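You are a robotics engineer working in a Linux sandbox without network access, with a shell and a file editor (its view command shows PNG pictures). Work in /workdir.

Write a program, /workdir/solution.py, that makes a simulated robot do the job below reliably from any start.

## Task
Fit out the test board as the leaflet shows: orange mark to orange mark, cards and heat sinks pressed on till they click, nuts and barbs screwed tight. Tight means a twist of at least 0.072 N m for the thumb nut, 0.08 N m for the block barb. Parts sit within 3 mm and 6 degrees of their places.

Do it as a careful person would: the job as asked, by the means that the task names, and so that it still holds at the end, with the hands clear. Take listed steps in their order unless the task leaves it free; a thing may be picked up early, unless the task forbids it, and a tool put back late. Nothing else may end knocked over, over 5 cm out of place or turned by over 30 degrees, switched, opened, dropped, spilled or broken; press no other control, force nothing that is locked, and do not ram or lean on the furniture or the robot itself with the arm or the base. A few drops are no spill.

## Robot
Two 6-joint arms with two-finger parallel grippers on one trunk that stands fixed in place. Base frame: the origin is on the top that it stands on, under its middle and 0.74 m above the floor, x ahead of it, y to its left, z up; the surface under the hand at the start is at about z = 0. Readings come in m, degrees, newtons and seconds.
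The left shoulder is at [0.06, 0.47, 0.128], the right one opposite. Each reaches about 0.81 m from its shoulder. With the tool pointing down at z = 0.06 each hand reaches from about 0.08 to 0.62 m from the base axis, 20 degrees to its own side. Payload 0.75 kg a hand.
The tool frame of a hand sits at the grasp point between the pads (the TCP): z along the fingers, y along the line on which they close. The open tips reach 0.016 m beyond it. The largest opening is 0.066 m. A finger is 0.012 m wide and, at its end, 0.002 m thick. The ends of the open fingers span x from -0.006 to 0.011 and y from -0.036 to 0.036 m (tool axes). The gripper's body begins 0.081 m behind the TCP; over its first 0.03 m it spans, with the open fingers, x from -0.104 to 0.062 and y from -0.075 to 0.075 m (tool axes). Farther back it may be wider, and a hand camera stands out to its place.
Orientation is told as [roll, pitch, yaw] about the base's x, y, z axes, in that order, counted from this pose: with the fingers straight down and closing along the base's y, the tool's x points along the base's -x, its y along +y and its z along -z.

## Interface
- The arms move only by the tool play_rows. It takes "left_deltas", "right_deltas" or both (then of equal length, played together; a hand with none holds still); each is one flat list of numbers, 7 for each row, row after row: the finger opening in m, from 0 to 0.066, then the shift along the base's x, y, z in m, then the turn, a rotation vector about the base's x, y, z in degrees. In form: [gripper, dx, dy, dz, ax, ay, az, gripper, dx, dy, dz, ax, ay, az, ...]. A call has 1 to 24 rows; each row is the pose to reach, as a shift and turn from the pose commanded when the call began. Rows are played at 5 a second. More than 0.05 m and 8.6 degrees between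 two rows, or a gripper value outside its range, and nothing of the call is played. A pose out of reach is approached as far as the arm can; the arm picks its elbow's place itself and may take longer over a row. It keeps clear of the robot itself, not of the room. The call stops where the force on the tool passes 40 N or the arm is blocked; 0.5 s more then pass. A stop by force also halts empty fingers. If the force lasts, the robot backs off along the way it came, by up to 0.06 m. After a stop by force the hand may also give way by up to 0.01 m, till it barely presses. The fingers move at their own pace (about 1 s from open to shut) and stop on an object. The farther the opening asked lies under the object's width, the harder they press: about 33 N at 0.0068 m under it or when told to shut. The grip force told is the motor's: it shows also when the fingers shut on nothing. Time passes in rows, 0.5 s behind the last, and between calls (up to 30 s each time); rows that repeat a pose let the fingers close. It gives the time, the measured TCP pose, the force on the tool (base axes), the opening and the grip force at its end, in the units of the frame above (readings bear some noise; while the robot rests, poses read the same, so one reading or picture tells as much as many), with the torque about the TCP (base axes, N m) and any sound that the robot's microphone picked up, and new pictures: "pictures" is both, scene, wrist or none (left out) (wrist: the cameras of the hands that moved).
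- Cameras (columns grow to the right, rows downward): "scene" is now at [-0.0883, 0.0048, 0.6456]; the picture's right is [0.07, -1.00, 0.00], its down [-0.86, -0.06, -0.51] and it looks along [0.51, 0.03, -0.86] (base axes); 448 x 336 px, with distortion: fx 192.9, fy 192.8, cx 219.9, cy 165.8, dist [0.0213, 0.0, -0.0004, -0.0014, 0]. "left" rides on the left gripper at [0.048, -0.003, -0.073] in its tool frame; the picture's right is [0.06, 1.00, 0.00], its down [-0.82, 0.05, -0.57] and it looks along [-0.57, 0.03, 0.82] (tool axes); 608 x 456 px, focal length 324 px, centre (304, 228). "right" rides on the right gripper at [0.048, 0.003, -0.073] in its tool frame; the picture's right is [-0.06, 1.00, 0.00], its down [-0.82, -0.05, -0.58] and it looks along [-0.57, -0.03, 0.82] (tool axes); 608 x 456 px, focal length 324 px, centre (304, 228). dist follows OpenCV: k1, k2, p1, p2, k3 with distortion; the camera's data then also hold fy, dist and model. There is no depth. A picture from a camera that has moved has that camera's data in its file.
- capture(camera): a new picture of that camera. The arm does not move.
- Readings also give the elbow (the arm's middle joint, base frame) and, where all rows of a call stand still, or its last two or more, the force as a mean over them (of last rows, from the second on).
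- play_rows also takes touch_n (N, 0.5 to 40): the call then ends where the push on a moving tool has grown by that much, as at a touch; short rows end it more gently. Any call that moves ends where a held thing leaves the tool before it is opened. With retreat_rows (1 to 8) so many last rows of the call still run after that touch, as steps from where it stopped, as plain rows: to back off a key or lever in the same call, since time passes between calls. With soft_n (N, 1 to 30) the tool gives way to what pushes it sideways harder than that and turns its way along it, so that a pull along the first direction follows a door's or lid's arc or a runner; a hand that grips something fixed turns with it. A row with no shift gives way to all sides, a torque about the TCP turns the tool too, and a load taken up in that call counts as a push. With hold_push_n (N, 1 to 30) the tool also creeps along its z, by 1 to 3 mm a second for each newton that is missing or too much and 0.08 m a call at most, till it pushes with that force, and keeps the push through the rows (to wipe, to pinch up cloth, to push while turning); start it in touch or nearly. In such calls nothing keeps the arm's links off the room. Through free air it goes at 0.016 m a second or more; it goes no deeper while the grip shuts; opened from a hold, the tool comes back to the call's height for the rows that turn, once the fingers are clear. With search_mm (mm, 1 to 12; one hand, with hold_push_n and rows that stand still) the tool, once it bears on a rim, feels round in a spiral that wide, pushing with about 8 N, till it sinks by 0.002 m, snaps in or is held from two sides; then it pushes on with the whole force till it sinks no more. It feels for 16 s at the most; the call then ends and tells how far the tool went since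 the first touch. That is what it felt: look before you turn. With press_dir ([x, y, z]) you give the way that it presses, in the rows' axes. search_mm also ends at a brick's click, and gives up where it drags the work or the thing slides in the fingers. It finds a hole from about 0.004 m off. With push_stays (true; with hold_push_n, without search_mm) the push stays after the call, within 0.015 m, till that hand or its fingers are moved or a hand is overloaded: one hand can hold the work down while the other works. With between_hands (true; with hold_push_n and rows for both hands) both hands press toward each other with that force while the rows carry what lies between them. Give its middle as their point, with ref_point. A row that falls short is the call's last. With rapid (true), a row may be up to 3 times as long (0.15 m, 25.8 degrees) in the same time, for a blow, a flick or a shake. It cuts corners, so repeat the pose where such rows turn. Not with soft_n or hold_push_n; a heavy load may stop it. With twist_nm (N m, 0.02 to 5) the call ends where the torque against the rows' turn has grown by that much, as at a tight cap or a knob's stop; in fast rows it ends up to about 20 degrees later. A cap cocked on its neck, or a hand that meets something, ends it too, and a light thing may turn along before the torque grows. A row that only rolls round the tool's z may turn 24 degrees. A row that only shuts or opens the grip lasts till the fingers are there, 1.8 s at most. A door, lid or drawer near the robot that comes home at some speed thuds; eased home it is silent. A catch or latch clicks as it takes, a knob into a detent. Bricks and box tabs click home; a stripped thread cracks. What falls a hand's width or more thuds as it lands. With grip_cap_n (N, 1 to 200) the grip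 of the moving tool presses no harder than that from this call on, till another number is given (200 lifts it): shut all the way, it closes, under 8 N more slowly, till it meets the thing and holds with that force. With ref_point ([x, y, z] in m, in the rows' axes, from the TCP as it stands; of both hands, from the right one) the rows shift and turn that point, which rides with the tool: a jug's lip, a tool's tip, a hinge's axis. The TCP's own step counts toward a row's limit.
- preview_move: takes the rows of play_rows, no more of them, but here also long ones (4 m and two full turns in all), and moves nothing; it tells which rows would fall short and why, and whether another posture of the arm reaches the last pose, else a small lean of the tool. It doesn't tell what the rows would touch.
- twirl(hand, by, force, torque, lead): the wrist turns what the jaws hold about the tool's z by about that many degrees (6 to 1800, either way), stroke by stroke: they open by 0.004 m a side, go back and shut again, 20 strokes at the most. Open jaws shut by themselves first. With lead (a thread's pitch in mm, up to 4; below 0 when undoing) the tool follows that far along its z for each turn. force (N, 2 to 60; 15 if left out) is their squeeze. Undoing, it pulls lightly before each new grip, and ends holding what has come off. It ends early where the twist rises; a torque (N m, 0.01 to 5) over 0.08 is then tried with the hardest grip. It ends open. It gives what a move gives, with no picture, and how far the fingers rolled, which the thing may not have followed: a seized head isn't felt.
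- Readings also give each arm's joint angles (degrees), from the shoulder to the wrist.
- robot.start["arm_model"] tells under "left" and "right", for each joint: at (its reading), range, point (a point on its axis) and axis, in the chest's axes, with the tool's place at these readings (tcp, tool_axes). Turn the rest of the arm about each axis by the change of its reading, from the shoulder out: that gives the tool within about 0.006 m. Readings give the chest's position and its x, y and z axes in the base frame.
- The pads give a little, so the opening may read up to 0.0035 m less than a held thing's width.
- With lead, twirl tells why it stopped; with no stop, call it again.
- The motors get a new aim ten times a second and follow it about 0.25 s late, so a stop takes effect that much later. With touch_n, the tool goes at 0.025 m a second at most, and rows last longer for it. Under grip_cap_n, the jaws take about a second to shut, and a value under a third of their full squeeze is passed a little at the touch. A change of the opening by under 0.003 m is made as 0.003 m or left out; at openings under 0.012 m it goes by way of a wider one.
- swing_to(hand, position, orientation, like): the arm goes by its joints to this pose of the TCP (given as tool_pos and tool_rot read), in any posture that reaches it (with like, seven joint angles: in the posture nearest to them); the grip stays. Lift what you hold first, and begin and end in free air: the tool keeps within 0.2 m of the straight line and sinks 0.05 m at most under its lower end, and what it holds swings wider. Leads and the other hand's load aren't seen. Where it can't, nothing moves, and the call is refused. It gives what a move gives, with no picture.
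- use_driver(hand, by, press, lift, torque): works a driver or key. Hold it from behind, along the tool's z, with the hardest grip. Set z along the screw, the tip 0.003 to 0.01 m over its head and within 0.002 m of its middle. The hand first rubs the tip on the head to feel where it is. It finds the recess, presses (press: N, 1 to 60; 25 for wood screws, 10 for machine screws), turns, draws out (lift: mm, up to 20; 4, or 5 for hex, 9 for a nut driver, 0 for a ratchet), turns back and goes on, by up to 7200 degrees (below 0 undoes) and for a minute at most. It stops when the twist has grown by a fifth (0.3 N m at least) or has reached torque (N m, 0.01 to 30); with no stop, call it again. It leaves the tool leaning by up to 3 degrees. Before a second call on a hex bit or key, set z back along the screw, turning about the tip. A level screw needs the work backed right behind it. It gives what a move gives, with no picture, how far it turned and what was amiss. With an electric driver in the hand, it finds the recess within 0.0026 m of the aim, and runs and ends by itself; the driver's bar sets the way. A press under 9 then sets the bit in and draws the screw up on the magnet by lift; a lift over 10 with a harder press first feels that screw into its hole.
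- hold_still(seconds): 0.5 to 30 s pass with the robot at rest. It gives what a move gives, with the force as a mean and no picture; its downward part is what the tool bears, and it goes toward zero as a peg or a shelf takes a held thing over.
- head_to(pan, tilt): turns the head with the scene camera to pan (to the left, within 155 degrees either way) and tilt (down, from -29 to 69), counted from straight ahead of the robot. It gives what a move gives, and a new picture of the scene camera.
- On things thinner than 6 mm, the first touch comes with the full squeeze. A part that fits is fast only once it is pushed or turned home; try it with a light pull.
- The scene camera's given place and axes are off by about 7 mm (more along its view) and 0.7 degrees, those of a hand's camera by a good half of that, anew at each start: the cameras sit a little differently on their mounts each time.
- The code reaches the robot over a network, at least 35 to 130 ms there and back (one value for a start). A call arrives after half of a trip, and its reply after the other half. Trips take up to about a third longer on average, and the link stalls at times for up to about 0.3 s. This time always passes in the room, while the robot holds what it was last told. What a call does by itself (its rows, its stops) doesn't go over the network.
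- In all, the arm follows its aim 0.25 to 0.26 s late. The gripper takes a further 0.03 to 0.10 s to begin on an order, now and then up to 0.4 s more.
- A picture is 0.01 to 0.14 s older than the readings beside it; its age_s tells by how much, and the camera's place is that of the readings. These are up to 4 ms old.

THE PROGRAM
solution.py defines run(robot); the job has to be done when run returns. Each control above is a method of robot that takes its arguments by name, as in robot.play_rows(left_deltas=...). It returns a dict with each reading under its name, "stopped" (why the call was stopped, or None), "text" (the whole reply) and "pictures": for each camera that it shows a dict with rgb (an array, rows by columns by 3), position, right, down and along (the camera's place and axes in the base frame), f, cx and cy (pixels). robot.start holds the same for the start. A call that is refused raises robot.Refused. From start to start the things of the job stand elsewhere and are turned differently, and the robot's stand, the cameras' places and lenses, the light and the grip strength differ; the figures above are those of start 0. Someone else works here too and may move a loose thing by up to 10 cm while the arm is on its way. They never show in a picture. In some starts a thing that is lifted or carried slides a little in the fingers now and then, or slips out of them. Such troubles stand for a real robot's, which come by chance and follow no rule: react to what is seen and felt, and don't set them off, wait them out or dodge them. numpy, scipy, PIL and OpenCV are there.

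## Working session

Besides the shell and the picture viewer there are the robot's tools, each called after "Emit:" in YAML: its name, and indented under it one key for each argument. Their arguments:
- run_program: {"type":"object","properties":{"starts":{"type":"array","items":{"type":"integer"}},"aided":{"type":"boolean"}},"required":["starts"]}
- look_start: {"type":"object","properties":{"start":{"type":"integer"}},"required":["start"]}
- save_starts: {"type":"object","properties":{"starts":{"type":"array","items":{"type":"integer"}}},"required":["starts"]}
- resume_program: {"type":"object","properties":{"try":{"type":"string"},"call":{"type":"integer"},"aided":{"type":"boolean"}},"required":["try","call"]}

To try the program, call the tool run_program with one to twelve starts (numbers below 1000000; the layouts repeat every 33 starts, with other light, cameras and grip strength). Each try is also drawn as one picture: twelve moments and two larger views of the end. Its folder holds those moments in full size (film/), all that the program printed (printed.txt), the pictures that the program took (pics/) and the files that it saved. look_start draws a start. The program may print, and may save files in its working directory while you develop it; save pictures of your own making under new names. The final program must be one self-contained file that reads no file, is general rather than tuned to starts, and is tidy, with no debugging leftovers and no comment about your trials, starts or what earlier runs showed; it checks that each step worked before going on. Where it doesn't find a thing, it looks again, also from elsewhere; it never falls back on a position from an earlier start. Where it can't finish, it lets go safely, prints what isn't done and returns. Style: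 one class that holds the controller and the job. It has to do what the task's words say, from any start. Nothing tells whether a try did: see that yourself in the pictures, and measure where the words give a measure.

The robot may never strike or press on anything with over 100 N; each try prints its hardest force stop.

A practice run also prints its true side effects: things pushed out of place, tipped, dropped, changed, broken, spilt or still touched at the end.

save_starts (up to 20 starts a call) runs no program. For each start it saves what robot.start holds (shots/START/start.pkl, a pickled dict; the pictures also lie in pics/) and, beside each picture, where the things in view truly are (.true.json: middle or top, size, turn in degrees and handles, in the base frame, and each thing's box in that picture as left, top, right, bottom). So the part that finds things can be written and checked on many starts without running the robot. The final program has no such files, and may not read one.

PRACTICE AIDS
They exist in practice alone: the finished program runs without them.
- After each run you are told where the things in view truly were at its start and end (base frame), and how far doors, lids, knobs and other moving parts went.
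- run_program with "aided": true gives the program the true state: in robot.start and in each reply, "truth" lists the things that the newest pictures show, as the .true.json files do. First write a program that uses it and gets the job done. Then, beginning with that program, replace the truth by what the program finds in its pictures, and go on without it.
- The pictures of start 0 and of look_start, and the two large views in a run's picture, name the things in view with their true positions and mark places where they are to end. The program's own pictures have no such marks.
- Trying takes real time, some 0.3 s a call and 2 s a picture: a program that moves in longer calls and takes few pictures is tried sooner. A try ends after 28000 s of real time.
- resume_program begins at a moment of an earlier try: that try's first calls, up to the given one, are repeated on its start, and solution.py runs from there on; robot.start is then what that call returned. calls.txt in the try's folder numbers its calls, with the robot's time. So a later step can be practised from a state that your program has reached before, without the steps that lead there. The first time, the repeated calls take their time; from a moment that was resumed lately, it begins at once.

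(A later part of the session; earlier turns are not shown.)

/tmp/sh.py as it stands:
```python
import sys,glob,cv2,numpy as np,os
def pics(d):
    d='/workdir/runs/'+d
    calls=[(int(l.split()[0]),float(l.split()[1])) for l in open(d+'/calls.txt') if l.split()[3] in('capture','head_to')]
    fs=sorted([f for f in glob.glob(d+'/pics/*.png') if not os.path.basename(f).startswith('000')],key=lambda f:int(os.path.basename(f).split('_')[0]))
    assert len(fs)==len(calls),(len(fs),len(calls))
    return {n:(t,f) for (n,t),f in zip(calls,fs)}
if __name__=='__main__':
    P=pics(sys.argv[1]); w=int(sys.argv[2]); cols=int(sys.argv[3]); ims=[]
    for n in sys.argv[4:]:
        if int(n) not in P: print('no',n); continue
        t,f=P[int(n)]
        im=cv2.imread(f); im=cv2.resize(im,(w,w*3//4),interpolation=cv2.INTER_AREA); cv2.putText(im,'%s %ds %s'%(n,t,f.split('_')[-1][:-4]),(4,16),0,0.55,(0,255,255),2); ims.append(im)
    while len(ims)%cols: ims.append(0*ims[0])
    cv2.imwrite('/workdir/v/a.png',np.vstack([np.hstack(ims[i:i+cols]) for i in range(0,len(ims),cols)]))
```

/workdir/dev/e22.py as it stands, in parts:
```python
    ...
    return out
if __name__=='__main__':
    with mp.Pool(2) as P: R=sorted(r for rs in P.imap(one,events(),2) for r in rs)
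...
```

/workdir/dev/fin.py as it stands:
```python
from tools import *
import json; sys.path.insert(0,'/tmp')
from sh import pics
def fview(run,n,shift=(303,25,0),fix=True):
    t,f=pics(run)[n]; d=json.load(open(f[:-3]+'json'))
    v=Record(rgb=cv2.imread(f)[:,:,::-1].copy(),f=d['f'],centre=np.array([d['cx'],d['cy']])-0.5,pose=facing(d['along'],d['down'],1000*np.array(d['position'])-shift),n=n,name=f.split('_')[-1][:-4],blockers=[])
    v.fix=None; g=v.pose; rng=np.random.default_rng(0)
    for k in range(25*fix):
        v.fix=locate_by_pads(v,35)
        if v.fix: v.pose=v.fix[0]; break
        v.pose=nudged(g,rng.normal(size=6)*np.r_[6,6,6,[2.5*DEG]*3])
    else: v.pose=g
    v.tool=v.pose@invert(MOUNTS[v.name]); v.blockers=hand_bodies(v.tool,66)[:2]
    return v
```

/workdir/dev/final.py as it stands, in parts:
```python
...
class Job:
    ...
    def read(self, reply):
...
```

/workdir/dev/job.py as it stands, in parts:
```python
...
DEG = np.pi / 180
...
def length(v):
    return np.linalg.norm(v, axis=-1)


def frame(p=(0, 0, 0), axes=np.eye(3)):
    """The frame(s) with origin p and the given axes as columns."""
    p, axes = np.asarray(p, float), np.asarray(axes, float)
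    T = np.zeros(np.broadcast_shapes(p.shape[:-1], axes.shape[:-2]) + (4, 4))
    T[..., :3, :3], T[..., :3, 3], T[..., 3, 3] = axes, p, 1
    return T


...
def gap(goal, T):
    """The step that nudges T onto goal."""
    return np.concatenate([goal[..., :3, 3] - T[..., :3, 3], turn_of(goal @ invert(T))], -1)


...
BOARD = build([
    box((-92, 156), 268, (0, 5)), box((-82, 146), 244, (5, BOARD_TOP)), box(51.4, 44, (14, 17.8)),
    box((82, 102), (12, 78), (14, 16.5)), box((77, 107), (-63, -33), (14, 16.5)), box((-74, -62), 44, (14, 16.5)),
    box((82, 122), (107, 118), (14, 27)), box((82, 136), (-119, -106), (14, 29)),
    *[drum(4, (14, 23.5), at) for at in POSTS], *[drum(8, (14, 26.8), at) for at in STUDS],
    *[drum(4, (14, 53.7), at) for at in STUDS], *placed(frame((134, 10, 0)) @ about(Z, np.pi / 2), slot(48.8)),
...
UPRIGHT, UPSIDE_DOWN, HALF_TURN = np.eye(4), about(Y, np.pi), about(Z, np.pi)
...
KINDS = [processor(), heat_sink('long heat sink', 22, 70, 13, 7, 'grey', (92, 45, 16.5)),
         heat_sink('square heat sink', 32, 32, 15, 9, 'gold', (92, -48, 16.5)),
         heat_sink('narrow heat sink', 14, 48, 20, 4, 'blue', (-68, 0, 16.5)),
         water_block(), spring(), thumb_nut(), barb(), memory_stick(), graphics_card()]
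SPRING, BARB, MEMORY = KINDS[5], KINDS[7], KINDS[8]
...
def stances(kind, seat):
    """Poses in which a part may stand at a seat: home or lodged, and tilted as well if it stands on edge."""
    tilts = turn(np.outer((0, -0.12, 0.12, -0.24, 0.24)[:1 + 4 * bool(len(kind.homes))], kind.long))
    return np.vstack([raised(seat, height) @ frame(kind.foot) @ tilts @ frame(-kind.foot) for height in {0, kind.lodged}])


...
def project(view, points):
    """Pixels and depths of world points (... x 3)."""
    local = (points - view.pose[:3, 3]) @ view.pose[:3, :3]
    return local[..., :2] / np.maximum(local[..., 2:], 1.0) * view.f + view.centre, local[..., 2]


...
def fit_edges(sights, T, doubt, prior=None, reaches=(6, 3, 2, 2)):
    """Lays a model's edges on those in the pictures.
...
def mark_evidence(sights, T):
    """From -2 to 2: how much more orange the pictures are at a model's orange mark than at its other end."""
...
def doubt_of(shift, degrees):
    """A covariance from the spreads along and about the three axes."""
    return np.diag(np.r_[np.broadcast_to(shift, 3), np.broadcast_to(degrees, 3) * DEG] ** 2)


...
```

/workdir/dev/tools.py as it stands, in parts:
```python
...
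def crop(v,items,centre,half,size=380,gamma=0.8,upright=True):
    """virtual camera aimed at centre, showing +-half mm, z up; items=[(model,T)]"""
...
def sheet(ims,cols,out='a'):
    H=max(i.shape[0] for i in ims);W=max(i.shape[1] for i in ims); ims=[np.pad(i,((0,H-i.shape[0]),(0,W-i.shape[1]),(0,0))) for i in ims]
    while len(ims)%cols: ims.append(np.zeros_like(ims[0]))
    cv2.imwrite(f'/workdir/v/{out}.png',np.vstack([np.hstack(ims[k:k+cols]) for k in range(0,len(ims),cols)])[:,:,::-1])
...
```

```bash
cd /workdir; cp -r src src_bak9; cp dev/final.py final_B.py; cp dev/final.py solution.py; python3 -c "import ast;ast.parse(open('solution.py').read())"; grep -n "note(\|# dev\|open(\|traceback" solution.py; awk 'length>130' solution.py | wc -l
```

```text
1
```

Emit:
run_program:
  starts: [231,237,239,242,244,246,247,250,254,256]

```text
start 231: the program ran to its end; ended at 2575 s after 1600 calls; force stops 0; side effects: none; picture: runs/035_start231/film.png
truly, at the start (base frame, m): processor middle [0.243, -0.183, 0.016], turned 0.0 degrees; water block middle [0.416, -0.235, 0.014], turned -174.0 degrees; mounting spring middle [0.15, -0.036, 0.009], turned 117.0 degrees; mounting spring middle [0.169, -0.135, 0.009], turned 48.0 degrees; mounting spring middle [0.147, 0.04, 0.009], turned -166.0 degrees; mounting spring middle [0.43, -0.151, 0.009], turned -143.0 degrees; narrow heat sink middle [0.298, 0.428, 0.007], turned 167.0 degrees; long heat sink middle [0.055, 0.15, 0.007], turned 35.0 degrees; square heat sink middle [0.487, 0.466, 0.008], turned -48.0 degrees; thumb nut middle [0.193, 0.047, 0.008], turned 87.0 degrees; thumb nut middle [0.136, -0.098, 0.008], turned 3.0 degrees; thumb nut middle [0.068, -0.311, 0.008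], turned -9.0 degrees; thumb nut middle [0.069, -0.225, 0.008], turned 89.0 degrees; block barb middle [0.317, -0.274, 0.014], turned -47.0 degrees; block barb middle [0.564, -0.176, 0.01], turned 1.0 degrees; memory stick middle [0.295, 0.308, 0.022], turned -90.0 degrees
truly, at the end (base frame, m): water block middle [0.303, 0.026, 0.036], turned -90.0 degrees; mounting spring middle [0.347, 0.066, 0.038], turned 78.0 degrees; narrow heat sink middle [0.235, 0.025, 0.027], turned -90.0 degrees; long heat sink middle [0.395, 0.07, 0.023], turned 90.0 degrees; square heat sink middle [0.395, -0.023, 0.024], turned -90.0 degrees; thumb nut middle [0.347, 0.065, 0.055], turned -110.0 degrees; thumb nut middle [0.259, -0.015, 0.055], turned -74.0 degrees; thumb nut middle [0.259, 0.065, 0.055], turned -103.0 degrees; thumb nut middle [0.347, -0.015, 0.055], turned 47.0 degrees; block barb middle [0.303, 0.004, 0.06], turned -155.0 degrees; block barb middle [0.303, 0.048, 0.06], turned 151.0 degrees; memory stick middle [0.303, -0.076, 0.035], turned -90.0 degrees; memory stick middle [0.303, -0.054, 0.035], turned -90.0 degrees; memory stick middle [0.303, 0.104, 0.035], turned -90.0 degrees; memory stick middle [0.303, 0.127, 0.035], turned -90.0 degrees; graphics card middle [0.429, 0.035, 0.049], turned -90.0 degrees
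   272 s  Fitted: processor.
   326 s  Fitted: long heat sink.
   379 s  Fitted: square heat sink.
   469 s  Fitted: narrow heat sink.
   522 s  Fitted: water block.
   568 s  Fitted: mounting spring.
   617 s  Fitted: mounting spring.
   664 s  Fitted: mounting spring.
   716 s  Fitted: mounting spring.
   968 s  Fitted: thumb nut.
  1210 s  Fitted: thumb nut.
  1456 s  Fitted: thumb nut.
  1709 s  Fitted: thumb nut.
  1911 s  Fitted: block barb.
  2052 s  Fitted: block barb.
  2118 s  Fitted: memory stick.
  2228 s  Fitted: memory stick.
  2291 s  Fitted: memory stick.
  2366 s  Fitted: memory stick.
  2435 s  Setback: the fingers missed the graphics card.
  2530 s  Fitted: graphics card.

start 237: the program ran to its end; ended at 2142 s after 1386 calls; force stops 0; side effects: none; picture: runs/035_start237/film.png
truly, at the start (base frame, m): processor middle [0.297, -0.196, 0.01], turned 21.0 degrees; water block middle [0.491, -0.27, 0.014], turned -70.0 degrees; mounting spring middle [0.163, -0.267, 0.009], turned 11.0 degrees; narrow heat sink middle [0.106, 0.108, 0.007], turned 174.0 degrees; long heat sink middle [0.296, 0.443, 0.007], turned 3.0 degrees; square heat sink middle [0.539, 0.319, 0.008], turned -149.0 degrees; thumb nut middle [0.355, -0.128, 0.008], turned -173.0 degrees; thumb nut middle [0.473, 0.066, 0.008], turned -74.0 degrees; thumb nut middle [0.12, -0.04, 0.008], turned -128.0 degrees; thumb nut middle [0.183, -0.232, 0.008], turned 47.0 degrees; block barb middle [0.419, -0.155, 0.01], turned -162.0 degrees; block barb middle [0.365, -0.194, 0.01], turned -71.0 degrees; memory stick middle [0.295, 0.308, 0.022], turned -90.0 degrees; memory stick middle [0.295, 0.276, 0.022], turned -90.0 degrees; memory stick middle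 [0.295, 0.244, 0.022], turned 90.0 degrees; memory stick middle [0.295, 0.212, 0.022], turned -90.0 degrees
truly, at the end (base frame, m): water block middle [0.303, 0.026, 0.036], turned 90.0 degrees; mounting spring middle [0.347, -0.015, 0.038], turned 145.0 degrees; mounting spring middle [0.259, -0.014, 0.038], turned -170.0 degrees; mounting spring middle [0.347, 0.065, 0.038], turned -53.0 degrees; mounting spring middle [0.26, 0.065, 0.038], turned 96.0 degrees; narrow heat sink middle [0.235, 0.025, 0.027], turned -90.0 degrees; long heat sink middle [0.395, 0.07, 0.023], turned -90.0 degrees; square heat sink middle [0.395, -0.023, 0.024], turned 90.0 degrees; thumb nut middle [0.259, -0.015, 0.055], turned -37.0 degrees; thumb nut middle [0.259, 0.065, 0.055], turned 126.0 degrees; thumb nut middle [0.347, 0.065, 0.055], turned 75.0 degrees; thumb nut middle [0.347, -0.015, 0.055], turned -165.0 degrees; block barb middle [0.303, 0.048, 0.06], turned 49.0 degrees; block barb middle [0.303, 0.004, 0.06], turned -114.0 degrees; memory stick middle [0.303, 0.127, 0.035], turned -90.0 degrees; memory stick middle [0.303, -0.054, 0.035], turned -90.0 degrees
   254 s  Fitted: processor.
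   299 s  Fitted: long heat sink.
   345 s  Fitted: square heat sink.
   432 s  Fitted: narrow heat sink.
   488 s  Fitted: water block.
   538 s  Fitted: mounting spring.
   588 s  Fitted: mounting spring.
   637 s  Fitted: mounting spring.
   689 s  Fitted: mounting spring.
   834 s  Fitted: thumb nut.
  1026 s  Fitted: thumb nut.
  1215 s  Fitted: thumb nut.
  1455 s  Fitted: thumb nut.
  1589 s  Fitted: block barb.
  1739 s  Fitted: block barb.
  1797 s  Fitted: memory stick.
  1822 s  Setback: stopped in row 6 (left hand): the held thing left the tool; the commanded pose is now the measured one.
  1883 s  Fitted: memory stick.
  1934 s  Fitted: memory stick.
  1991 s  Fitted: memory stick.
  2099 s  Fitted: graphics card.

start 239: the program ran to its end; ended at 2580 s after 1594 calls; force stops 0; side effects: none; picture: runs/035_start239/film.png
truly, at the start (base frame, m): processor middle [0.194, -0.166, 0.015], turned 7.0 degrees; water block middle [0.472, -0.218, 0.014], turned 105.0 degrees; mounting spring middle [0.428, 0.018, 0.009], turned -64.0 degrees; mounting spring middle [0.413, -0.074, 0.009], turned -28.0 degrees; narrow heat sink middle [0.099, 0.143, 0.007], turned -33.0 degrees; long heat sink middle [0.351, 0.531, 0.007], turned 28.0 degrees; square heat sink middle [0.467, 0.354, 0.008], turned 167.0 degrees; thumb nut middle [0.359, -0.09, 0.008], turned 128.0 degrees; thumb nut middle [0.076, -0.063, 0.008], turned 24.0 degrees; thumb nut middle [0.296, -0.227, 0.012], turned 118.0 degrees; block barb middle [0.095, -0.142, 0.01], turned -62.0 degrees; block barb middle [0.071, 0.062, 0.01], turned 1.0 degrees; memory stick middle [0.245, 0.358, 0.022], turned -90.0 degrees; memory stick middle [0.245, 0.326, 0.022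], turned -90.0 degrees; memory stick middle [0.245, 0.294, 0.022], turned 90.0 degrees; memory stick middle [0.245, 0.262, 0.022], turned -90.0 degrees
truly, at the end (base frame, m): water block middle [0.253, 0.075, 0.036], turned 90.0 degrees; mounting spring middle [0.296, 0.115, 0.038], turned -66.0 degrees; mounting spring middle [0.296, 0.035, 0.038], turned 160.0 degrees; narrow heat sink middle [0.185, 0.075, 0.027], turned -90.0 degrees; long heat sink middle [0.345, 0.12, 0.023], turned -90.0 degrees; square heat sink middle [0.345, 0.027, 0.024], turned 90.0 degrees; thumb nut middle [0.297, 0.035, 0.055], turned 153.0 degrees; thumb nut middle [0.209, 0.115, 0.055], turned 53.0 degrees; thumb nut middle [0.297, 0.115, 0.055], turned -18.0 degrees; thumb nut middle [0.209, 0.035, 0.055], turned 147.0 degrees; block barb middle [0.253, 0.053, 0.06], turned -16.0 degrees; block barb middle [0.253, 0.097, 0.06], turned -155.0 degrees; memory stick middle [0.253, -0.027, 0.036], turned -90.0 degrees; memory stick middle [0.253, -0.003, 0.035], turned -90.0 degrees; memory stick middle [0.253, 0.178, 0.035], turned -90.0 degrees; memory stick middle [0.253, 0.153, 0.035], turned -90.0 degrees
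   251 s  Fitted: processor.
   310 s  Fitted: long heat sink.
   390 s  Fitted: square heat sink.
   562 s  Fitted: narrow heat sink.
   588 s  Setback: stopped in row 9 (right hand): the held thing left the tool; the commanded pose is now the measured one.
   666 s  Fitted: water block.
   720 s  Fitted: mounting spring.
   770 s  Fitted: mounting spring.
   828 s  Fitted: mounting spring.
   924 s  Fitted: mounting spring.
  1110 s  Fitted: thumb nut.
  1132 s  Setback: stopped in row 9 (right hand): the held thing left the tool; the commanded pose is now the measured one.
  1448 s  Fitted: thumb nut.
  1718 s  Fitted: thumb nut.
  1909 s  Fitted: thumb nut.
  2050 s  Fitted: block barb.
  2204 s  Fitted: block barb.
  2261 s  Fitted: memory stick.
  2328 s  Fitted: memory stick.
  2390 s  Fitted: memory stick.
  2452 s  Fitted: memory stick.
  2530 s  Fitted: graphics card.

start 242: the program ran to its end; ended at 2450 s after 1553 calls; force stops 0; side effects: none; picture: runs/035_start242/film.png
truly, at the start (base frame, m): processor middle [0.259, -0.206, 0.013], turned 28.0 degrees; water block middle [0.422, -0.192, 0.014], turned 84.0 degrees; mounting spring middle [0.027, -0.2, 0.009], turned 131.0 degrees; mounting spring middle [0.107, -0.103, 0.009], turned -88.0 degrees; mounting spring middle [0.215, -0.075, 0.014], turned 83.0 degrees; narrow heat sink middle [0.094, 0.26, 0.007], turned 45.0 degrees; long heat sink middle [0.252, 0.416, 0.007], turned -129.0 degrees; square heat sink middle [0.476, 0.452, 0.008], turned 3.0 degrees; thumb nut middle [0.395, -0.275, 0.008], turned 116.0 degrees; thumb nut middle [0.254, -0.263, 0.012], turned -1.0 degrees; thumb nut middle [0.334, -0.234, 0.012], turned 27.0 degrees; thumb nut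 middle [0.194, 0.082, 0.008], turned 81.0 degrees; block barb middle [0.483, -0.328, 0.01], turned 154.0 degrees; block barb middle [0.37, -0.119, 0.012], turned -52.0 degrees; memory stick middle [0.295, 0.308, 0.022], turned -90.0 degrees; memory stick middle [0.295, 0.276, 0.022], turned -90.0 degrees
truly, at the end (base frame, m): water block middle [0.303, 0.025, 0.036], turned 90.0 degrees; mounting spring middle [0.348, 0.065, 0.038], turned 38.0 degrees; mounting spring middle [0.259, 0.065, 0.038], turned 55.0 degrees; mounting spring middle [0.259, -0.015, 0.038], turned -81.0 degrees; narrow heat sink middle [0.235, 0.025, 0.027], turned -90.0 degrees; long heat sink middle [0.395, 0.07, 0.023], turned 90.0 degrees; square heat sink middle [0.395, -0.023, 0.024], turned -89.0 degrees; thumb nut middle [0.259, -0.015, 0.055], turned -124.0 degrees; thumb nut middle [0.259, 0.065, 0.055], turned 53.0 degrees; thumb nut middle [0.347, -0.015, 0.055], turned 87.0 degrees; thumb nut middle [0.347, 0.065, 0.055], turned -117.0 degrees; block barb middle [0.303, 0.047, 0.06], turned 67.0 degrees; block barb middle [0.303, 0.003, 0.06], turned 147.0 degrees; memory stick middle [0.303, 0.127, 0.035], turned -90.0 degrees; memory stick middle [0.303, 0.103, 0.035], turned -90.0 degrees; memory stick middle [0.303, -0.053, 0.035], turned -90.0 degrees
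   450 s  Fitted: processor.
   499 s  Fitted: long heat sink.
   544 s  Fitted: square heat sink.
   622 s  Fitted: narrow heat sink.
   674 s  Fitted: water block.
   721 s  Fitted: mounting spring.
   769 s  Fitted: mounting spring.
   816 s  Fitted: mounting spring.
   897 s  Fitted: mounting spring.
  1076 s  Fitted: thumb nut.
  1245 s  Fitted: thumb nut.
  1415 s  Fitted: thumb nut.
  1697 s  Fitted: thumb nut.
  1885 s  Fitted: block barb.
  2039 s  Fitted: block barb.
  2091 s  Fitted: memory stick.
  2147 s  Fitted: memory stick.
  2208 s  Fitted: memory stick.
  2270 s  Fitted: memory stick.
  2394 s  Fitted: graphics card.

start 244: the program ran to its end; ended at 2212 s after 1423 calls; force stops 0; side effects: none; picture: runs/035_start244/film.png
truly, at the start (base frame, m): processor middle [0.242, -0.232, 0.012], turned 15.0 degrees; water block middle [0.433, -0.231, 0.014], turned -82.0 degrees; mounting spring middle [0.108, -0.083, 0.009], turned 137.0 degrees; mounting spring middle [0.109, -0.038, 0.009], turned 141.0 degrees; mounting spring middle [0.159, -0.286, 0.009], turned -53.0 degrees; mounting spring middle [0.331, -0.137, 0.009], turned 112.0 degrees; narrow heat sink middle [0.303, 0.423, 0.007], turned -81.0 degrees; long heat sink middle [0.491, 0.154, 0.007], turned -94.0 degrees; square heat sink middle [0.028, 0.234, 0.008], turned -46.0 degrees; thumb nut middle [0.474, -0.137, 0.008], turned 153.0 degrees; thumb nut middle [0.388, -0.13, 0.008], turned 63.0 degrees; thumb nut middle [0.323, -0.188, 0.012], turned 77.0 degrees; thumb nut middle [0.179, 0.022, 0.008], turned 58.0 degrees; block barb middle [0.147, -0.051, 0.01], turned -70.0 degrees; block barb middle [0.491, -0.077, 0.01], turned 152.0 degrees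; memory stick middle [0.295, 0.308, 0.022], turned -90.0 degrees
truly, at the end (base frame, m): water block middle [0.304, 0.026, 0.036], turned 90.0 degrees; mounting spring middle [0.347, 0.065, 0.038], turned 93.0 degrees; mounting spring middle [0.347, -0.014, 0.038], turned 133.0 degrees; narrow heat sink middle [0.235, 0.025, 0.027], turned -90.0 degrees; long heat sink middle [0.395, 0.07, 0.023], turned -90.0 degrees; square heat sink middle [0.395, -0.023, 0.024], turned 89.0 degrees; thumb nut middle [0.347, -0.015, 0.055], turned -138.0 degrees; thumb nut middle [0.259, -0.015, 0.055], turned 88.0 degrees; thumb nut middle [0.259, 0.065, 0.055], turned 170.0 degrees; thumb nut middle [0.347, 0.065, 0.055], turned -178.0 degrees; block barb middle [0.304, 0.004, 0.06], turned 74.0 degrees; block barb middle [0.304, 0.048, 0.06], turned 146.0 degrees; memory stick middle [0.303, -0.076, 0.035], turned -90.0 degrees; memory stick middle [0.303, 0.127, 0.035], turned -90.0 degrees; memory stick middle [0.303, -0.053, 0.035], turned -90.0 degrees; memory stick middle [0.303, 0.103, 0.035], turned -90.0 degrees
   225 s  Fitted: processor.
   274 s  Fitted: long heat sink.
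   362 s  Fitted: square heat sink.
   479 s  Fitted: narrow heat sink.
   527 s  Fitted: water block.
   578 s  Fitted: mounting spring.
   624 s  Fitted: mounting spring.
   670 s  Fitted: mounting spring.
   711 s  Fitted: mounting spring.
   900 s  Fitted: thumb nut.
  1045 s  Fitted: thumb nut.
  1213 s  Fitted: thumb nut.
  1441 s  Fitted: thumb nut.
  1578 s  Fitted: block barb.
  1745 s  Fitted: block barb.
  1801 s  Fitted: memory stick.
  1904 s  Fitted: memory stick.
  1978 s  Fitted: memory stick.
  2040 s  Fitted: memory stick.
  2160 s  Fitted: graphics card.

start 246: the program ran to its end; ended at 2139 s after 1368 calls; force stops 0; side effects: none; picture: runs/035_start246/film.png
truly, at the start (base frame, m): processor middle [0.285, -0.183, 0.011], turned 4.0 degrees; water block middle [0.574, -0.284, 0.014], turned 154.0 degrees; mounting spring middle [0.058, -0.251, 0.009], turned 4.0 degrees; mounting spring middle [0.134, -0.112, 0.009], turned -12.0 degrees; mounting spring middle [0.115, -0.37, 0.009], turned -155.0 degrees; narrow heat sink middle [0.196, 0.416, 0.007], turned 100.0 degrees; long heat sink middle [0.517, 0.464, 0.007], turned 6.0 degrees; square heat sink middle [0.117, 0.321, 0.008], turned -38.0 degrees; thumb nut middle [0.442, -0.209, 0.008], turned 88.0 degrees; thumb nut middle [0.387, -0.256, 0.008], turned -115.0 degrees; thumb nut middle [0.326, -0.277, 0.012], turned 98.0 degrees; thumb nut middle [0.384, -0.134, 0.008], turned -174.0 degrees; block barb middle [0.027, -0.102, 0.01], turned -62.0 degrees; block barb middle [0.128, -0.229, 0.01], turned -68.0 degrees; memory stick middle [0.295, 0.308, 0.022], turned -90.0 degrees; memory stick middle [0.295, 0.276, 0.022], turned -90.0 degrees
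truly, at the end (base frame, m): water block middle [0.303, 0.026, 0.036], turned -90.0 degrees; mounting spring middle [0.259, 0.066, 0.038], turned -11.0 degrees; mounting spring middle [0.347, 0.065, 0.038], turned -96.0 degrees; narrow heat sink middle [0.235, 0.025, 0.027], turned -90.0 degrees; long heat sink middle [0.395, 0.07, 0.023], turned -90.0 degrees; square heat sink middle [0.395, -0.023, 0.024], turned 90.0 degrees; thumb nut middle [0.259, -0.015, 0.055], turned 127.0 degrees; thumb nut middle [0.347, -0.015, 0.055], turned 21.0 degrees; thumb nut middle [0.259, 0.065, 0.055], turned 110.0 degrees; thumb nut middle [0.347, 0.065, 0.055], turned -93.0 degrees; block barb middle [0.303, 0.004, 0.06], turned -134.0 degrees; block barb middle [0.303, 0.048, 0.06], turned -78.0 degrees; memory stick middle [0.303, -0.077, 0.035], turned -90.0 degrees; memory stick middle [0.303, 0.103, 0.035], turned -90.0 degrees; memory stick middle [0.303, -0.052, 0.035], turned -90.0 degrees; memory stick middle [0.303, 0.127, 0.035], turned -90.0 degrees
   262 s  Fitted: processor.
   312 s  Fitted: long heat sink.
   358 s  Fitted: square heat sink.
   440 s  Fitted: narrow heat sink.
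   497 s  Fitted: water block.
   547 s  Fitted: mounting spring.
   591 s  Fitted: mounting spring.
   634 s  Fitted: mounting spring.
   655 s  Setback: a pose is out of reach.
   724 s  Fitted: mounting spring.
   918 s  Fitted: thumb nut.
  1070 s  Fitted: thumb nut.
  1224 s  Fitted: thumb nut.
  1450 s  Fitted: thumb nut.
  1591 s  Fitted: block barb.
  1737 s  Fitted: block barb.
  1788 s  Fitted: memory stick.
  1850 s  Fitted: memory stick.
  1921 s  Fitted: memory stick.
  1984 s  Fitted: memory stick.
  2100 s  Fitted: graphics card.

start 247: the program ran to its end; ended at 2506 s after 1583 calls; force stops 0; side effects: none; picture: runs/035_start247/film.png
truly, at the start (base frame, m): processor middle [0.307, -0.233, 0.006], turned -16.0 degrees; water block middle [0.467, -0.262, 0.014], turned -177.0 degrees; mounting spring middle [0.305, -0.338, 0.006], turned 174.0 degrees; mounting spring middle [0.443, -0.138, 0.009], turned -92.0 degrees; mounting spring middle [0.48, -0.167, 0.009], turned 144.0 degrees; narrow heat sink middle [0.263, 0.418, 0.007], turned 165.0 degrees; long heat sink middle [0.477, 0.443, 0.007], turned -100.0 degrees; square heat sink middle [0.082, 0.202, 0.008], turned 1.0 degrees; thumb nut middle [0.062, -0.156, 0.008], turned 154.0 degrees; thumb nut middle [0.121, 0.017, 0.008], turned -120.0 degrees; thumb nut middle [0.126, -0.053, 0.008], turned -153.0 degrees; thumb nut middle [0.142, -0.298, 0.008], turned -99.0 degrees; block barb middle [0.398, -0.169, 0.01], turned -13.0 degrees; block barb middle [0.355, -0.317, 0.014], turned -171.0 degrees; memory stick middle [0.295, 0.308, 0.022], turned -90.0 degrees; memory stick middle [0.295, 0.276, 0.022], turned -90.0 degrees
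truly, at the end (base frame, m): water block middle [0.303, 0.026, 0.036], turned -90.0 degrees; mounting spring middle [0.347, 0.065, 0.038], turned -60.0 degrees; mounting spring middle [0.347, -0.015, 0.038], turned 180.0 degrees; mounting spring middle [0.258, -0.015, 0.038], turned 144.0 degrees; narrow heat sink middle [0.235, 0.025, 0.027], turned -90.0 degrees; long heat sink middle [0.395, 0.07, 0.023], turned 90.0 degrees; square heat sink middle [0.395, -0.023, 0.024], turned 90.0 degrees; thumb nut middle [0.347, 0.065, 0.055], turned 30.0 degrees; thumb nut middle [0.259, 0.065, 0.055], turned -64.0 degrees; thumb nut middle [0.259, -0.015, 0.055], turned 103.0 degrees; thumb nut middle [0.347, -0.015, 0.055], turned 56.0 degrees; block barb middle [0.303, 0.004, 0.06], turned -158.0 degrees; block barb middle [0.303, 0.048, 0.06], turned -51.0 degrees; memory stick middle [0.303, 0.127, 0.035], turned -90.0 degrees; memory stick middle [0.303, 0.103, 0.035], turned -90.0 degrees; memory stick middle [0.303, -0.052, 0.035], turned -90.0 degrees
   284 s  Fitted: processor.
   339 s  Fitted: long heat sink.
   386 s  Fitted: square heat sink.
   469 s  Fitted: narrow heat sink.
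   516 s  Fitted: water block.
   523 s  Setback: the mounting spring is not where it was.
   608 s  Fitted: mounting spring.
   659 s  Fitted: mounting spring.
   688 s  Setback: the mounting spring has shifted in the fingers.
   714 s  Fitted: mounting spring.
   858 s  Setback: the mounting spring has shifted in the fingers.
   868 s  Setback: the mounting spring has shifted in the fingers.
   934 s  Fitted: mounting spring.
  1131 s  Fitted: thumb nut.
  1314 s  Fitted: thumb nut.
  1546 s  Fitted: thumb nut.
  1769 s  Fitted: thumb nut.
  1916 s  Fitted: block barb.
  2090 s  Fitted: block barb.
  2145 s  Fitted: memory stick.
  2200 s  Fitted: memory stick.
  2260 s  Fitted: memory stick.
  2317 s  Fitted: memory stick.
  2455 s  Fitted: graphics card.

start 250: the program ran to its end; ended at 2117 s after 1398 calls; force stops 0; side effects: none; picture: runs/035_start250/film.png
truly, at the start (base frame, m): processor middle [0.323, -0.191, 0.012], turned -11.0 degrees; water block middle [0.523, -0.304, 0.014], turned -17.0 degrees; mounting spring middle [0.48, -0.137, 0.009], turned -69.0 degrees; mounting spring middle [0.157, -0.091, 0.009], turned -177.0 degrees; mounting spring middle [0.48, -0.205, 0.009], turned 130.0 degrees; mounting spring middle [0.171, 0.001, 0.009], turned 65.0 degrees; narrow heat sink middle [0.34, 0.442, 0.007], turned -171.0 degrees; long heat sink middle [0.218, 0.514, 0.007], turned -176.0 degrees; square heat sink middle [0.162, 0.232, 0.008], turned -22.0 degrees; thumb nut middle [0.157, -0.221, 0.008], turned 163.0 degrees; thumb nut middle [0.13, 0.028, 0.008], turned -17.0 degrees; thumb nut middle [0.182, -0.16, 0.008], turned 33.0 degrees; thumb nut middle [0.403, -0.169, 0.008], turned 60.0 degrees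; block barb middle [0.135, -0.337, 0.01], turned 50.0 degrees; block barb middle [0.097, -0.153, 0.01], turned 62.0 degrees; memory stick middle [0.295, 0.308, 0.022], turned -90.0 degrees
truly, at the end (base frame, m): water block middle [0.303, 0.026, 0.036], turned 90.0 degrees; mounting spring middle [0.259, 0.065, 0.038], turned 160.0 degrees; mounting spring middle [0.347, 0.064, 0.038], turned 66.0 degrees; narrow heat sink middle [0.235, 0.025, 0.027], turned -90.0 degrees; long heat sink middle [0.395, 0.07, 0.023], turned -90.0 degrees; square heat sink middle [0.395, -0.023, 0.024], turned 90.0 degrees; thumb nut middle [0.259, 0.065, 0.055], turned -14.0 degrees; thumb nut middle [0.347, 0.065, 0.055], turned -2.0 degrees; thumb nut middle [0.259, -0.015, 0.055], turned 148.0 degrees; thumb nut middle [0.347, -0.015, 0.055], turned -170.0 degrees; block barb middle [0.303, 0.004, 0.06], turned 61.0 degrees; block barb middle [0.303, 0.048, 0.06], turned 70.0 degrees; memory stick middle [0.303, 0.127, 0.035], turned -90.0 degrees; memory stick middle [0.303, -0.078, 0.036], turned -90.0 degrees; memory stick middle [0.303, -0.053, 0.035], turned -90.0 degrees; memory stick middle [0.303, 0.103, 0.036], turned -90.0 degrees
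   230 s  Fitted: processor.
   277 s  Fitted: long heat sink.
   325 s  Fitted: square heat sink.
   400 s  Fitted: narrow heat sink.
   449 s  Fitted: water block.
   503 s  Fitted: mounting spring.
   545 s  Fitted: mounting spring.
   594 s  Fitted: mounting spring.
   644 s  Fitted: mounting spring.
   842 s  Fitted: thumb nut.
  1050 s  Fitted: thumb nut.
  1207 s  Fitted: thumb nut.
  1454 s  Fitted: thumb nut.
  1592 s  Fitted: block barb.
  1739 s  Fitted: block barb.
  1790 s  Fitted: memory stick.
  1843 s  Fitted: memory stick.
  1899 s  Fitted: memory stick.
  1965 s  Fitted: memory stick.
  2078 s  Fitted: graphics card.

start 254: the program ran to its end; ended at 2542 s after 1608 calls; force stops 3, the hardest at 40 N; side effects: none; picture: runs/035_start254/film.png
truly, at the start (base frame, m): processor middle [0.289, -0.031, 0.01], turned -2.0 degrees; water block middle [0.485, -0.074, 0.014], turned -4.0 degrees; mounting spring middle [0.299, 0.097, 0.014], turned 75.0 degrees; mounting spring middle [0.18, 0.131, 0.009], turned -105.0 degrees; narrow heat sink middle [0.134, 0.584, 0.007], turned -52.0 degrees; long heat sink middle [0.347, 0.582, 0.007], turned 34.0 degrees; square heat sink middle [0.137, 0.274, 0.008], turned 78.0 degrees; thumb nut middle [0.491, 0.111, 0.008], turned -93.0 degrees; thumb nut middle [0.338, 0.068, 0.008], turned 128.0 degrees; thumb nut middle [0.158, 0.093, 0.008], turned -120.0 degrees; thumb nut middle [0.447, 0.016, 0.008], turned -101.0 degrees; block barb middle [0.404, -0.039, 0.01], turned -13.0 degrees; block barb middle [0.155, 0.018, 0.01], turned 20.0 degrees; memory stick middle [0.295, 0.508, 0.022], turned -90.0 degrees; memory stick middle [0.295, 0.476, 0.022], turned -90.0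 degrees; memory stick middle [0.295, 0.444, 0.022], turned 90.0 degrees
truly, at the end (base frame, m): water block middle [0.303, 0.225, 0.036], turned 90.0 degrees; mounting spring middle [0.346, 0.185, 0.038], turned 61.0 degrees; mounting spring middle [0.259, 0.185, 0.038], turned -67.0 degrees; mounting spring middle [0.26, 0.265, 0.038], turned -116.0 degrees; mounting spring middle [0.346, 0.265, 0.038], turned -36.0 degrees; narrow heat sink middle [0.235, 0.225, 0.027], turned 90.0 degrees; long heat sink middle [0.395, 0.27, 0.023], turned 90.0 degrees; square heat sink middle [0.395, 0.177, 0.024], turned 90.0 degrees; thumb nut middle [0.259, 0.265, 0.055], turned 114.0 degrees; thumb nut middle [0.347, 0.265, 0.055], turned -86.0 degrees; thumb nut middle [0.347, 0.185, 0.055], turned 2.0 degrees; thumb nut middle [0.259, 0.185, 0.055], turned -176.0 degrees; block barb middle [0.303, 0.247, 0.06], turned 155.0 degrees; block barb middle [0.303, 0.203, 0.06], turned 166.0 degrees; memory stick middle [0.303, 0.147, 0.035], turned -90.0 degrees; memory stick middle [0.303, 0.303, 0.036], turned -90.0 degrees
   226 s  Fitted: processor.
   268 s  Fitted: long heat sink.
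   311 s  Fitted: square heat sink.
   417 s  Fitted: narrow heat sink.
   492 s  Setback: stopped in row 10 (left hand): the force on the tool passed its limit at 40 N (the readings are from after the stop); the commanded pose is now the measured one.
   499 s  Setback: stopped in row 8 (left hand): the force on the tool passed its limit at 40 N (the readings are from after the stop); the commanded pose is now the measured one.
   508 s  Setback: stopped in row 14 (left hand): the force on the tool passed its limit at 40 N (the readings are from after the stop); the commanded pose is now the measured one.
   561 s  Fitted: water block.
   611 s  Fitted: mounting spring.
   653 s  Fitted: mounting spring.
   697 s  Fitted: mounting spring.
   742 s  Fitted: mounting spring.
   926 s  Fitted: thumb nut.
  1117 s  Fitted: thumb nut.
  1141 s  Setback: the thumb nut is not where it was.
  1156 s  Setback: the thumb nut is not where it was.
  1423 s  Fitted: thumb nut.
  1607 s  Fitted: thumb nut.
  1619 s  Setback: the block barb is not where it was.
  1894 s  Fitted: block barb.
  1971 s  Setback: the fingers do not get around the block barb.
  2121 s  Fitted: block barb.
  2178 s  Fitted: memory stick.
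  2236 s  Fitted: memory stick.
  2295 s  Fitted: memory stick.
  2355 s  Fitted: memory stick.
  2508 s  Fitted: graphics card.

start 256: the program ran to its end; ended at 2301 s after 1466 calls; force stops 0; side effects: none; picture: runs/035_start256/film.png
truly, at the start (base frame, m): processor middle [0.243, -0.083, 0.016], turned 0.0 degrees; water block middle [0.545, -0.178, 0.014], turned 173.0 degrees; mounting spring middle [0.299, -0.007, 0.014], turned -42.0 degrees; narrow heat sink middle [0.388, 0.507, 0.007], turned 40.0 degrees; long heat sink middle [0.138, 0.283, 0.007], turned 105.0 degrees; square heat sink middle [0.497, 0.492, 0.008], turned -36.0 degrees; thumb nut middle [0.408, -0.071, 0.008], turned -166.0 degrees; block barb middle [0.165, 0.168, 0.01], turned -87.0 degrees; block barb middle [0.16, -0.184, 0.01], turned -10.0 degrees; memory stick middle [0.295, 0.408, 0.022], turned -90.0 degrees; memory stick middle [0.295, 0.376, 0.022], turned -90.0 degrees; memory stick middle [0.295, 0.344, 0.022], turned 90.0 degrees; memory stick middle [0.295, 0.312, 0.022], turned -90.0 degrees; graphics card middle [0.399, 0.318, 0.028], turned 92.0 degrees; gold bent tube middle [0.322, -0.441, 0.041], turned -27.0 degrees; green bent tube middle [0.331, -0.393, 0.04], turned -18.0 degrees
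truly, at the end (base frame, m): water block middle [0.303, 0.126, 0.036], turned -90.0 degrees; mounting spring middle [0.347, 0.164, 0.038], turned -163.0 degrees; mounting spring middle [0.258, 0.165, 0.038], turned 82.0 degrees; narrow heat sink middle [0.235, 0.125, 0.027], turned -90.0 degrees; long heat sink middle [0.395, 0.17, 0.023], turned 90.0 degrees; square heat sink middle [0.395, 0.077, 0.024], turned -90.0 degrees; thumb nut middle [0.259, 0.165, 0.055], turned 19.0 degrees; thumb nut middle [0.259, 0.085, 0.055], turned -127.0 degrees; thumb nut middle [0.347, 0.165, 0.055], turned 99.0 degrees; block barb middle [0.303, 0.104, 0.06], turned 125.0 degrees; block barb middle [0.303, 0.148, 0.06], turned 15.0 degrees; memory stick middle [0.303, 0.023, 0.035], turned -90.0 degrees; memory stick middle [0.303, 0.203, 0.036], turned -90.0 degrees; memory stick middle [0.303, 0.047, 0.035], turned -90.0 degrees; memory stick middle [0.303, 0.227, 0.036], turned -90.0 degrees; graphics card middle [0.429, 0.135, 0.049], turned -90.0 degrees
   268 s  Fitted: processor.
   322 s  Fitted: long heat sink.
   371 s  Fitted: square heat sink.
   460 s  Fitted: narrow heat sink.
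   512 s  Fitted: water block.
   571 s  Fitted: mounting spring.
   619 s  Fitted: mounting spring.
   662 s  Fitted: mounting spring.
   733 s  Fitted: mounting spring.
   924 s  Fitted: thumb nut.
   934 s  Setback: the thumb nut is not where it was.
  1166 s  Fitted: thumb nut.
  1400 s  Fitted: thumb nut.
  1643 s  Fitted: thumb nut.
  1815 s  Fitted: block barb.
  1964 s  Fitted: block barb.
  2016 s  Fitted: memory stick.
  2072 s  Fitted: memory stick.
  2127 s  Fitted: memory stick.
  2188 s  Fitted: memory stick.
  2265 s  Fitted: graphics card.
```

```bash
cd /workdir; ls runs/035_start231 runs/035_start231/film; python3 -c "
from PIL import Image; import glob
for f in sorted(glob.glob('runs/035_start231/film/*'))+['runs/035_start231/film.png']:
    if f.endswith(('png','jpg')): print(f,Image.open(f).size)"
```

```text
runs/035_start231:
calls.txt
film
film.png
pics
printed.txt
solution.py

runs/035_start231/film:
00_0s.png
01_46s.png
02_127s.png
03_228s.png
04_356s.png
05_673s.png
06_830s.png
07_1139s.png
08_1401s.png
09_1729s.png
10_2366s.png
11_2575s.png
runs/035_start231/film/00_0s.png (640, 400)
runs/035_start231/film/01_46s.png (640, 400)
runs/035_start231/film/02_127s.png (640, 400)
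runs/035_start231/film/03_228s.png (640, 400)
runs/035_start231/film/04_356s.png (640, 400)
runs/035_start231/film/05_673s.png (640, 400)
runs/035_start231/film/06_830s.png (640, 400)
runs/035_start231/film/07_1139s.png (640, 400)
runs/035_start231/film/08_1401s.png (640, 400)
runs/035_start231/film/09_1729s.png (640, 400)
runs/035_start231/film/10_2366s.png (640, 400)
runs/035_start231/film/11_2575s.png (640, 400)
runs/035_start231/film.png (1280, 1000)
```

View /workdir/runs/035_start254/film.png

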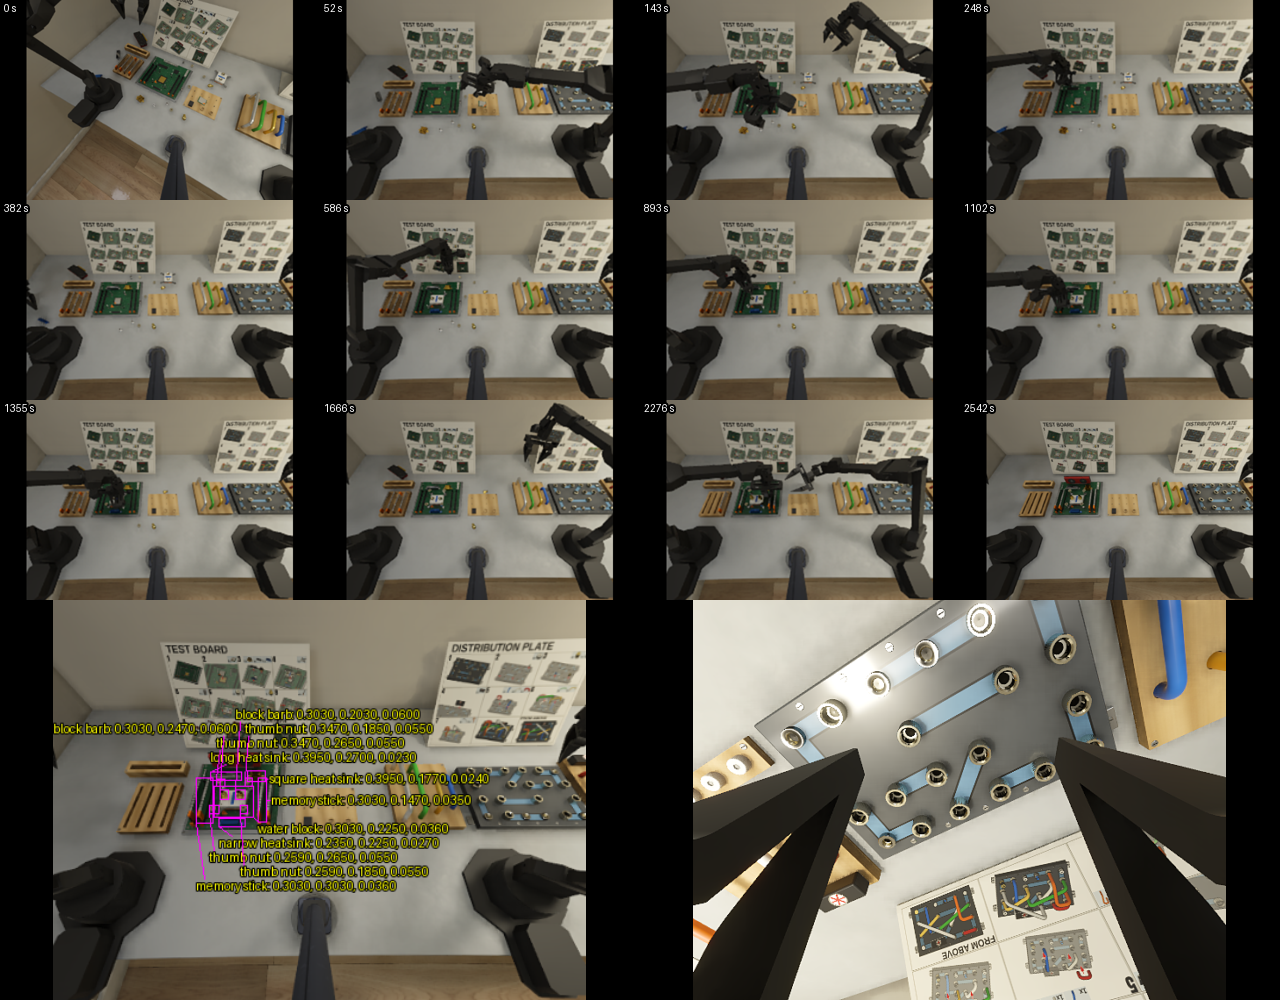

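```bash
cd /workdir/dev; cat > e23.py <<'E'
from fin import *
import multiprocessing as mp
SH={231:(303,25),237:(303,25),239:(253,75),242:(303,25),244:(303,25),246:(303,25),247:(303,25),250:(303,25),254:(303,225),256:(303,125)}
def one(s):
    run='035_start%d'%s; ns=sorted(pics(run))[-10:]; V=[fview(run,n,(*SH[s],0)) for n in ns]; V=[v for v in V if v.fix]; out=['start %d: %d of 10 last pictures fixed'%(s,len(V))]
    allp=[(k.model,T) for k in KINDS for T in k.seats]
    for kind in KINDS[8:]:
        for seat in kind.seats:
            crest=frame(kind.foot*(1,1,-1)); oth=[(m,T) for m,T in allp if length(T[:3,3]-seat[:3,3])>1]
            W=sorted(V,key=lambda v:length(project(v,seat[None,:3,3])[0][0]-(304,150)))[:4]
            S=[(kind.model,v,v.blockers+oth+[(BOARD,UPRIGHT)]) for v in W]
            fits=[fit_edges(S,p,doubt_of(0.7,1+3*np.abs(seat[:3,:3]@kind.long))) for p in stances(kind,seat)]
            seen,_,share=max(fits,key=lambda f:f[2]-0.005*length(gap(f[0],seat)[:3])); g=gap(seen,seat)
            out.append('   %-14s y%5d off %s lean %.1f share %.2f mark %.1f'%(kind.name,seat[1,3],g[:3].round(1),length(gap(seen@crest,seat@crest)[:2])/2/kind.half[2]/DEG,share,mark_evidence(S,seen) if kind is MEMORY else 0))
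    best=max(V,key=lambda v:-length(project(v,np.array([[30.,0,30]]))[0][0]-(304,170)))
    return '\n'.join(out),crop(best,[],(35,0,30),135,400)
if __name__=='__main__':
    with mp.Pool(2) as P: R=P.map(one,SH)
    for (t,im),s in zip(R,SH): print(t); cv2.putText(im,str(s),(50,14),0,0.55,(0,255,255),2)
    sheet([r[1] for r in R],4)
E
./py e23.py
```

```text
start 231: 10 of 10 last pictures fixed
   memory stick   y   78 off [ 0.4  0.4 -0.2] lean 1.1 share 0.62 mark 1.9
   memory stick   y  -78 off [ 0.4 -1.5  0.1] lean 4.0 share 0.73 mark 1.9
   memory stick   y  102 off [ 0.3 -0.1 -0.3] lean 0.6 share 0.62 mark 1.9
   memory stick   y -102 off [0.3 0.3 0.2] lean 1.4 share 0.74 mark 1.9
   graphics card  y   10 off [ 0.1 -0.1  1.7] lean 0.5 share 0.44 mark 0.0
start 237: 10 of 10 last pictures fixed
   memory stick   y   78 off [ 0.4  0.4 -0.1] lean 0.7 share 0.69 mark 1.8
   memory stick   y  -78 off [ 0.2 -1.   0.4] lean 2.5 share 0.64 mark 1.9
   memory stick   y  102 off [ 0.4 -0.1 -0.1] lean 1.0 share 0.72 mark 1.9
   memory stick   y -102 off [ 0.3 -0.1 -0.1] lean 0.5 share 0.67 mark 1.8
   graphics card  y   10 off [-0.3 -0.1  1. ] lean 0.2 share 0.50 mark 0.0
start 239: 10 of 10 last pictures fixed
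   memory stick   y   78 off [ 0.1 -0.3 -0.4] lean 1.4 share 0.68 mark 1.9
   memory stick   y  -78 off [ 0.3  0.2 -0.1] lean 0.6 share 0.69 mark 1.7
   memory stick   y  102 off [ 0.1  0.4 -0.4] lean 0.7 share 0.61 mark 1.9
   memory stick   y -102 off [ 0.1 -0.1  1. ] lean 0.5 share 0.73 mark 1.8
   graphics card  y   10 off [-0.1  0.5  1.1] lean 0.5 share 0.42 mark 0.0
start 242: 10 of 10 last pictures fixed
   memory stick   y   78 off [ 0.3  0.  -0.3] lean 0.6 share 0.67 mark 1.7
   memory stick   y  -78 off [ 0.3 -0.1 -0.3] lean 0.6 share 0.67 mark 1.8
   memory stick   y  102 off [0.5 0.2 0.7] lean 1.2 share 0.67 mark 1.7
   memory stick   y -102 off [ 0.3 -0.1 -0.2] lean 0.8 share 0.64 mark 1.7
   graphics card  y   10 off [ 0.3 -0.4  0.7] lean 0.4 share 0.52 mark 0.0
start 244: 10 of 10 last pictures fixed
   memory stick   y   78 off [0.4 0.3 0.3] lean 1.4 share 0.68 mark 1.8
   memory stick   y  -78 off [ 0.3  0.3 -0.1] lean 0.4 share 0.67 mark 1.9
   memory stick   y  102 off [0.1 0.2 0.7] lean 0.5 share 0.70 mark 1.9
   memory stick   y -102 off [0.1 0.6 0.6] lean 1.8 share 0.69 mark 1.9
   graphics card  y   10 off [ 0.3 -0.1  0.7] lean 0.1 share 0.53 mark 0.0
start 246: 10 of 10 last pictures fixed
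   memory stick   y   78 off [0.5 0.5 0.1] lean 0.9 share 0.65 mark 1.8
   memory stick   y  -78 off [ 0.3  0.6 -0.2] lean 1.3 share 0.69 mark 1.9
   memory stick   y  102 off [0.5 0.3 0.1] lean 1.1 share 0.67 mark 1.7
   memory stick   y -102 off [ 0.3  0.3 -0.4] lean 0.8 share 0.65 mark 1.9
   graphics card  y   10 off [ 0.4 -0.3  0.5] lean 0.1 share 0.45 mark 0.0
start 247: 9 of 10 last pictures fixed
   memory stick   y   78 off [ 0.3 -0.4 -0.4] lean 1.5 share 0.66 mark 1.7
   memory stick   y  -78 off [ 0.2  0.7 -0.2] lean 1.7 share 0.69 mark 1.8
   memory stick   y  102 off [ 0.3 -0.1 -0.5] lean 1.1 share 0.70 mark 1.8
   memory stick   y -102 off [ 0.1  0.2 -0.5] lean 0.6 share 0.66 mark 1.9
   graphics card  y   10 off [ 0.2 -0.1  1.1] lean 0.4 share 0.51 mark 0.0
start 250: 10 of 10 last pictures fixed
   memory stick   y   78 off [-0.  -0.2  0.5] lean 1.4 share 0.65 mark 1.7
   memory stick   y  -78 off [0.5 0.2 0.5] lean 1.1 share 0.72 mark 1.9
   memory stick   y  102 off [ 0.1 -0.3 -0.1] lean 0.8 share 0.63 mark 1.6
   memory stick   y -102 off [ 0.6 -0.8  0.9] lean 2.9 share 0.69 mark 1.9
   graphics card  y   10 off [ 0.2 -0.   0.8] lean 0.1 share 0.52 mark 0.0
start 254: 10 of 10 last pictures fixed
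   memory stick   y   78 off [ 0.4 -0.1  0.4] lean 1.5 share 0.60 mark 1.6
   memory stick   y  -78 off [-0.1  0.  -0.7] lean 0.6 share 0.65 mark 1.7
   memory stick   y  102 off [0.5 0.  0.6] lean 1.3 share 0.59 mark 1.8
   memory stick   y -102 off [ 0.2  0.1 -0.4] lean 1.0 share 0.59 mark 1.8
   graphics card  y   10 off [ 0.1 -0.2  1.1] lean 0.3 share 0.45 mark 0.0
start 256: 10 of 10 last pictures fixed
   memory stick   y   78 off [0.5 0.  0.8] lean 1.7 share 0.67 mark 1.8
   memory stick   y  -78 off [ 0.2 -0.7 -0.6] lean 1.7 share 0.69 mark 1.7
   memory stick   y  102 off [ 0.6 -0.5  0.6] lean 1.9 share 0.65 mark 1.8
   memory stick   y -102 off [ 0.3 -0.3 -0.4] lean 0.8 share 0.58 mark 1.8
   graphics card  y   10 off [-0.1 -0.1  1.5] lean 0.3 share 0.42 mark 0.0
```

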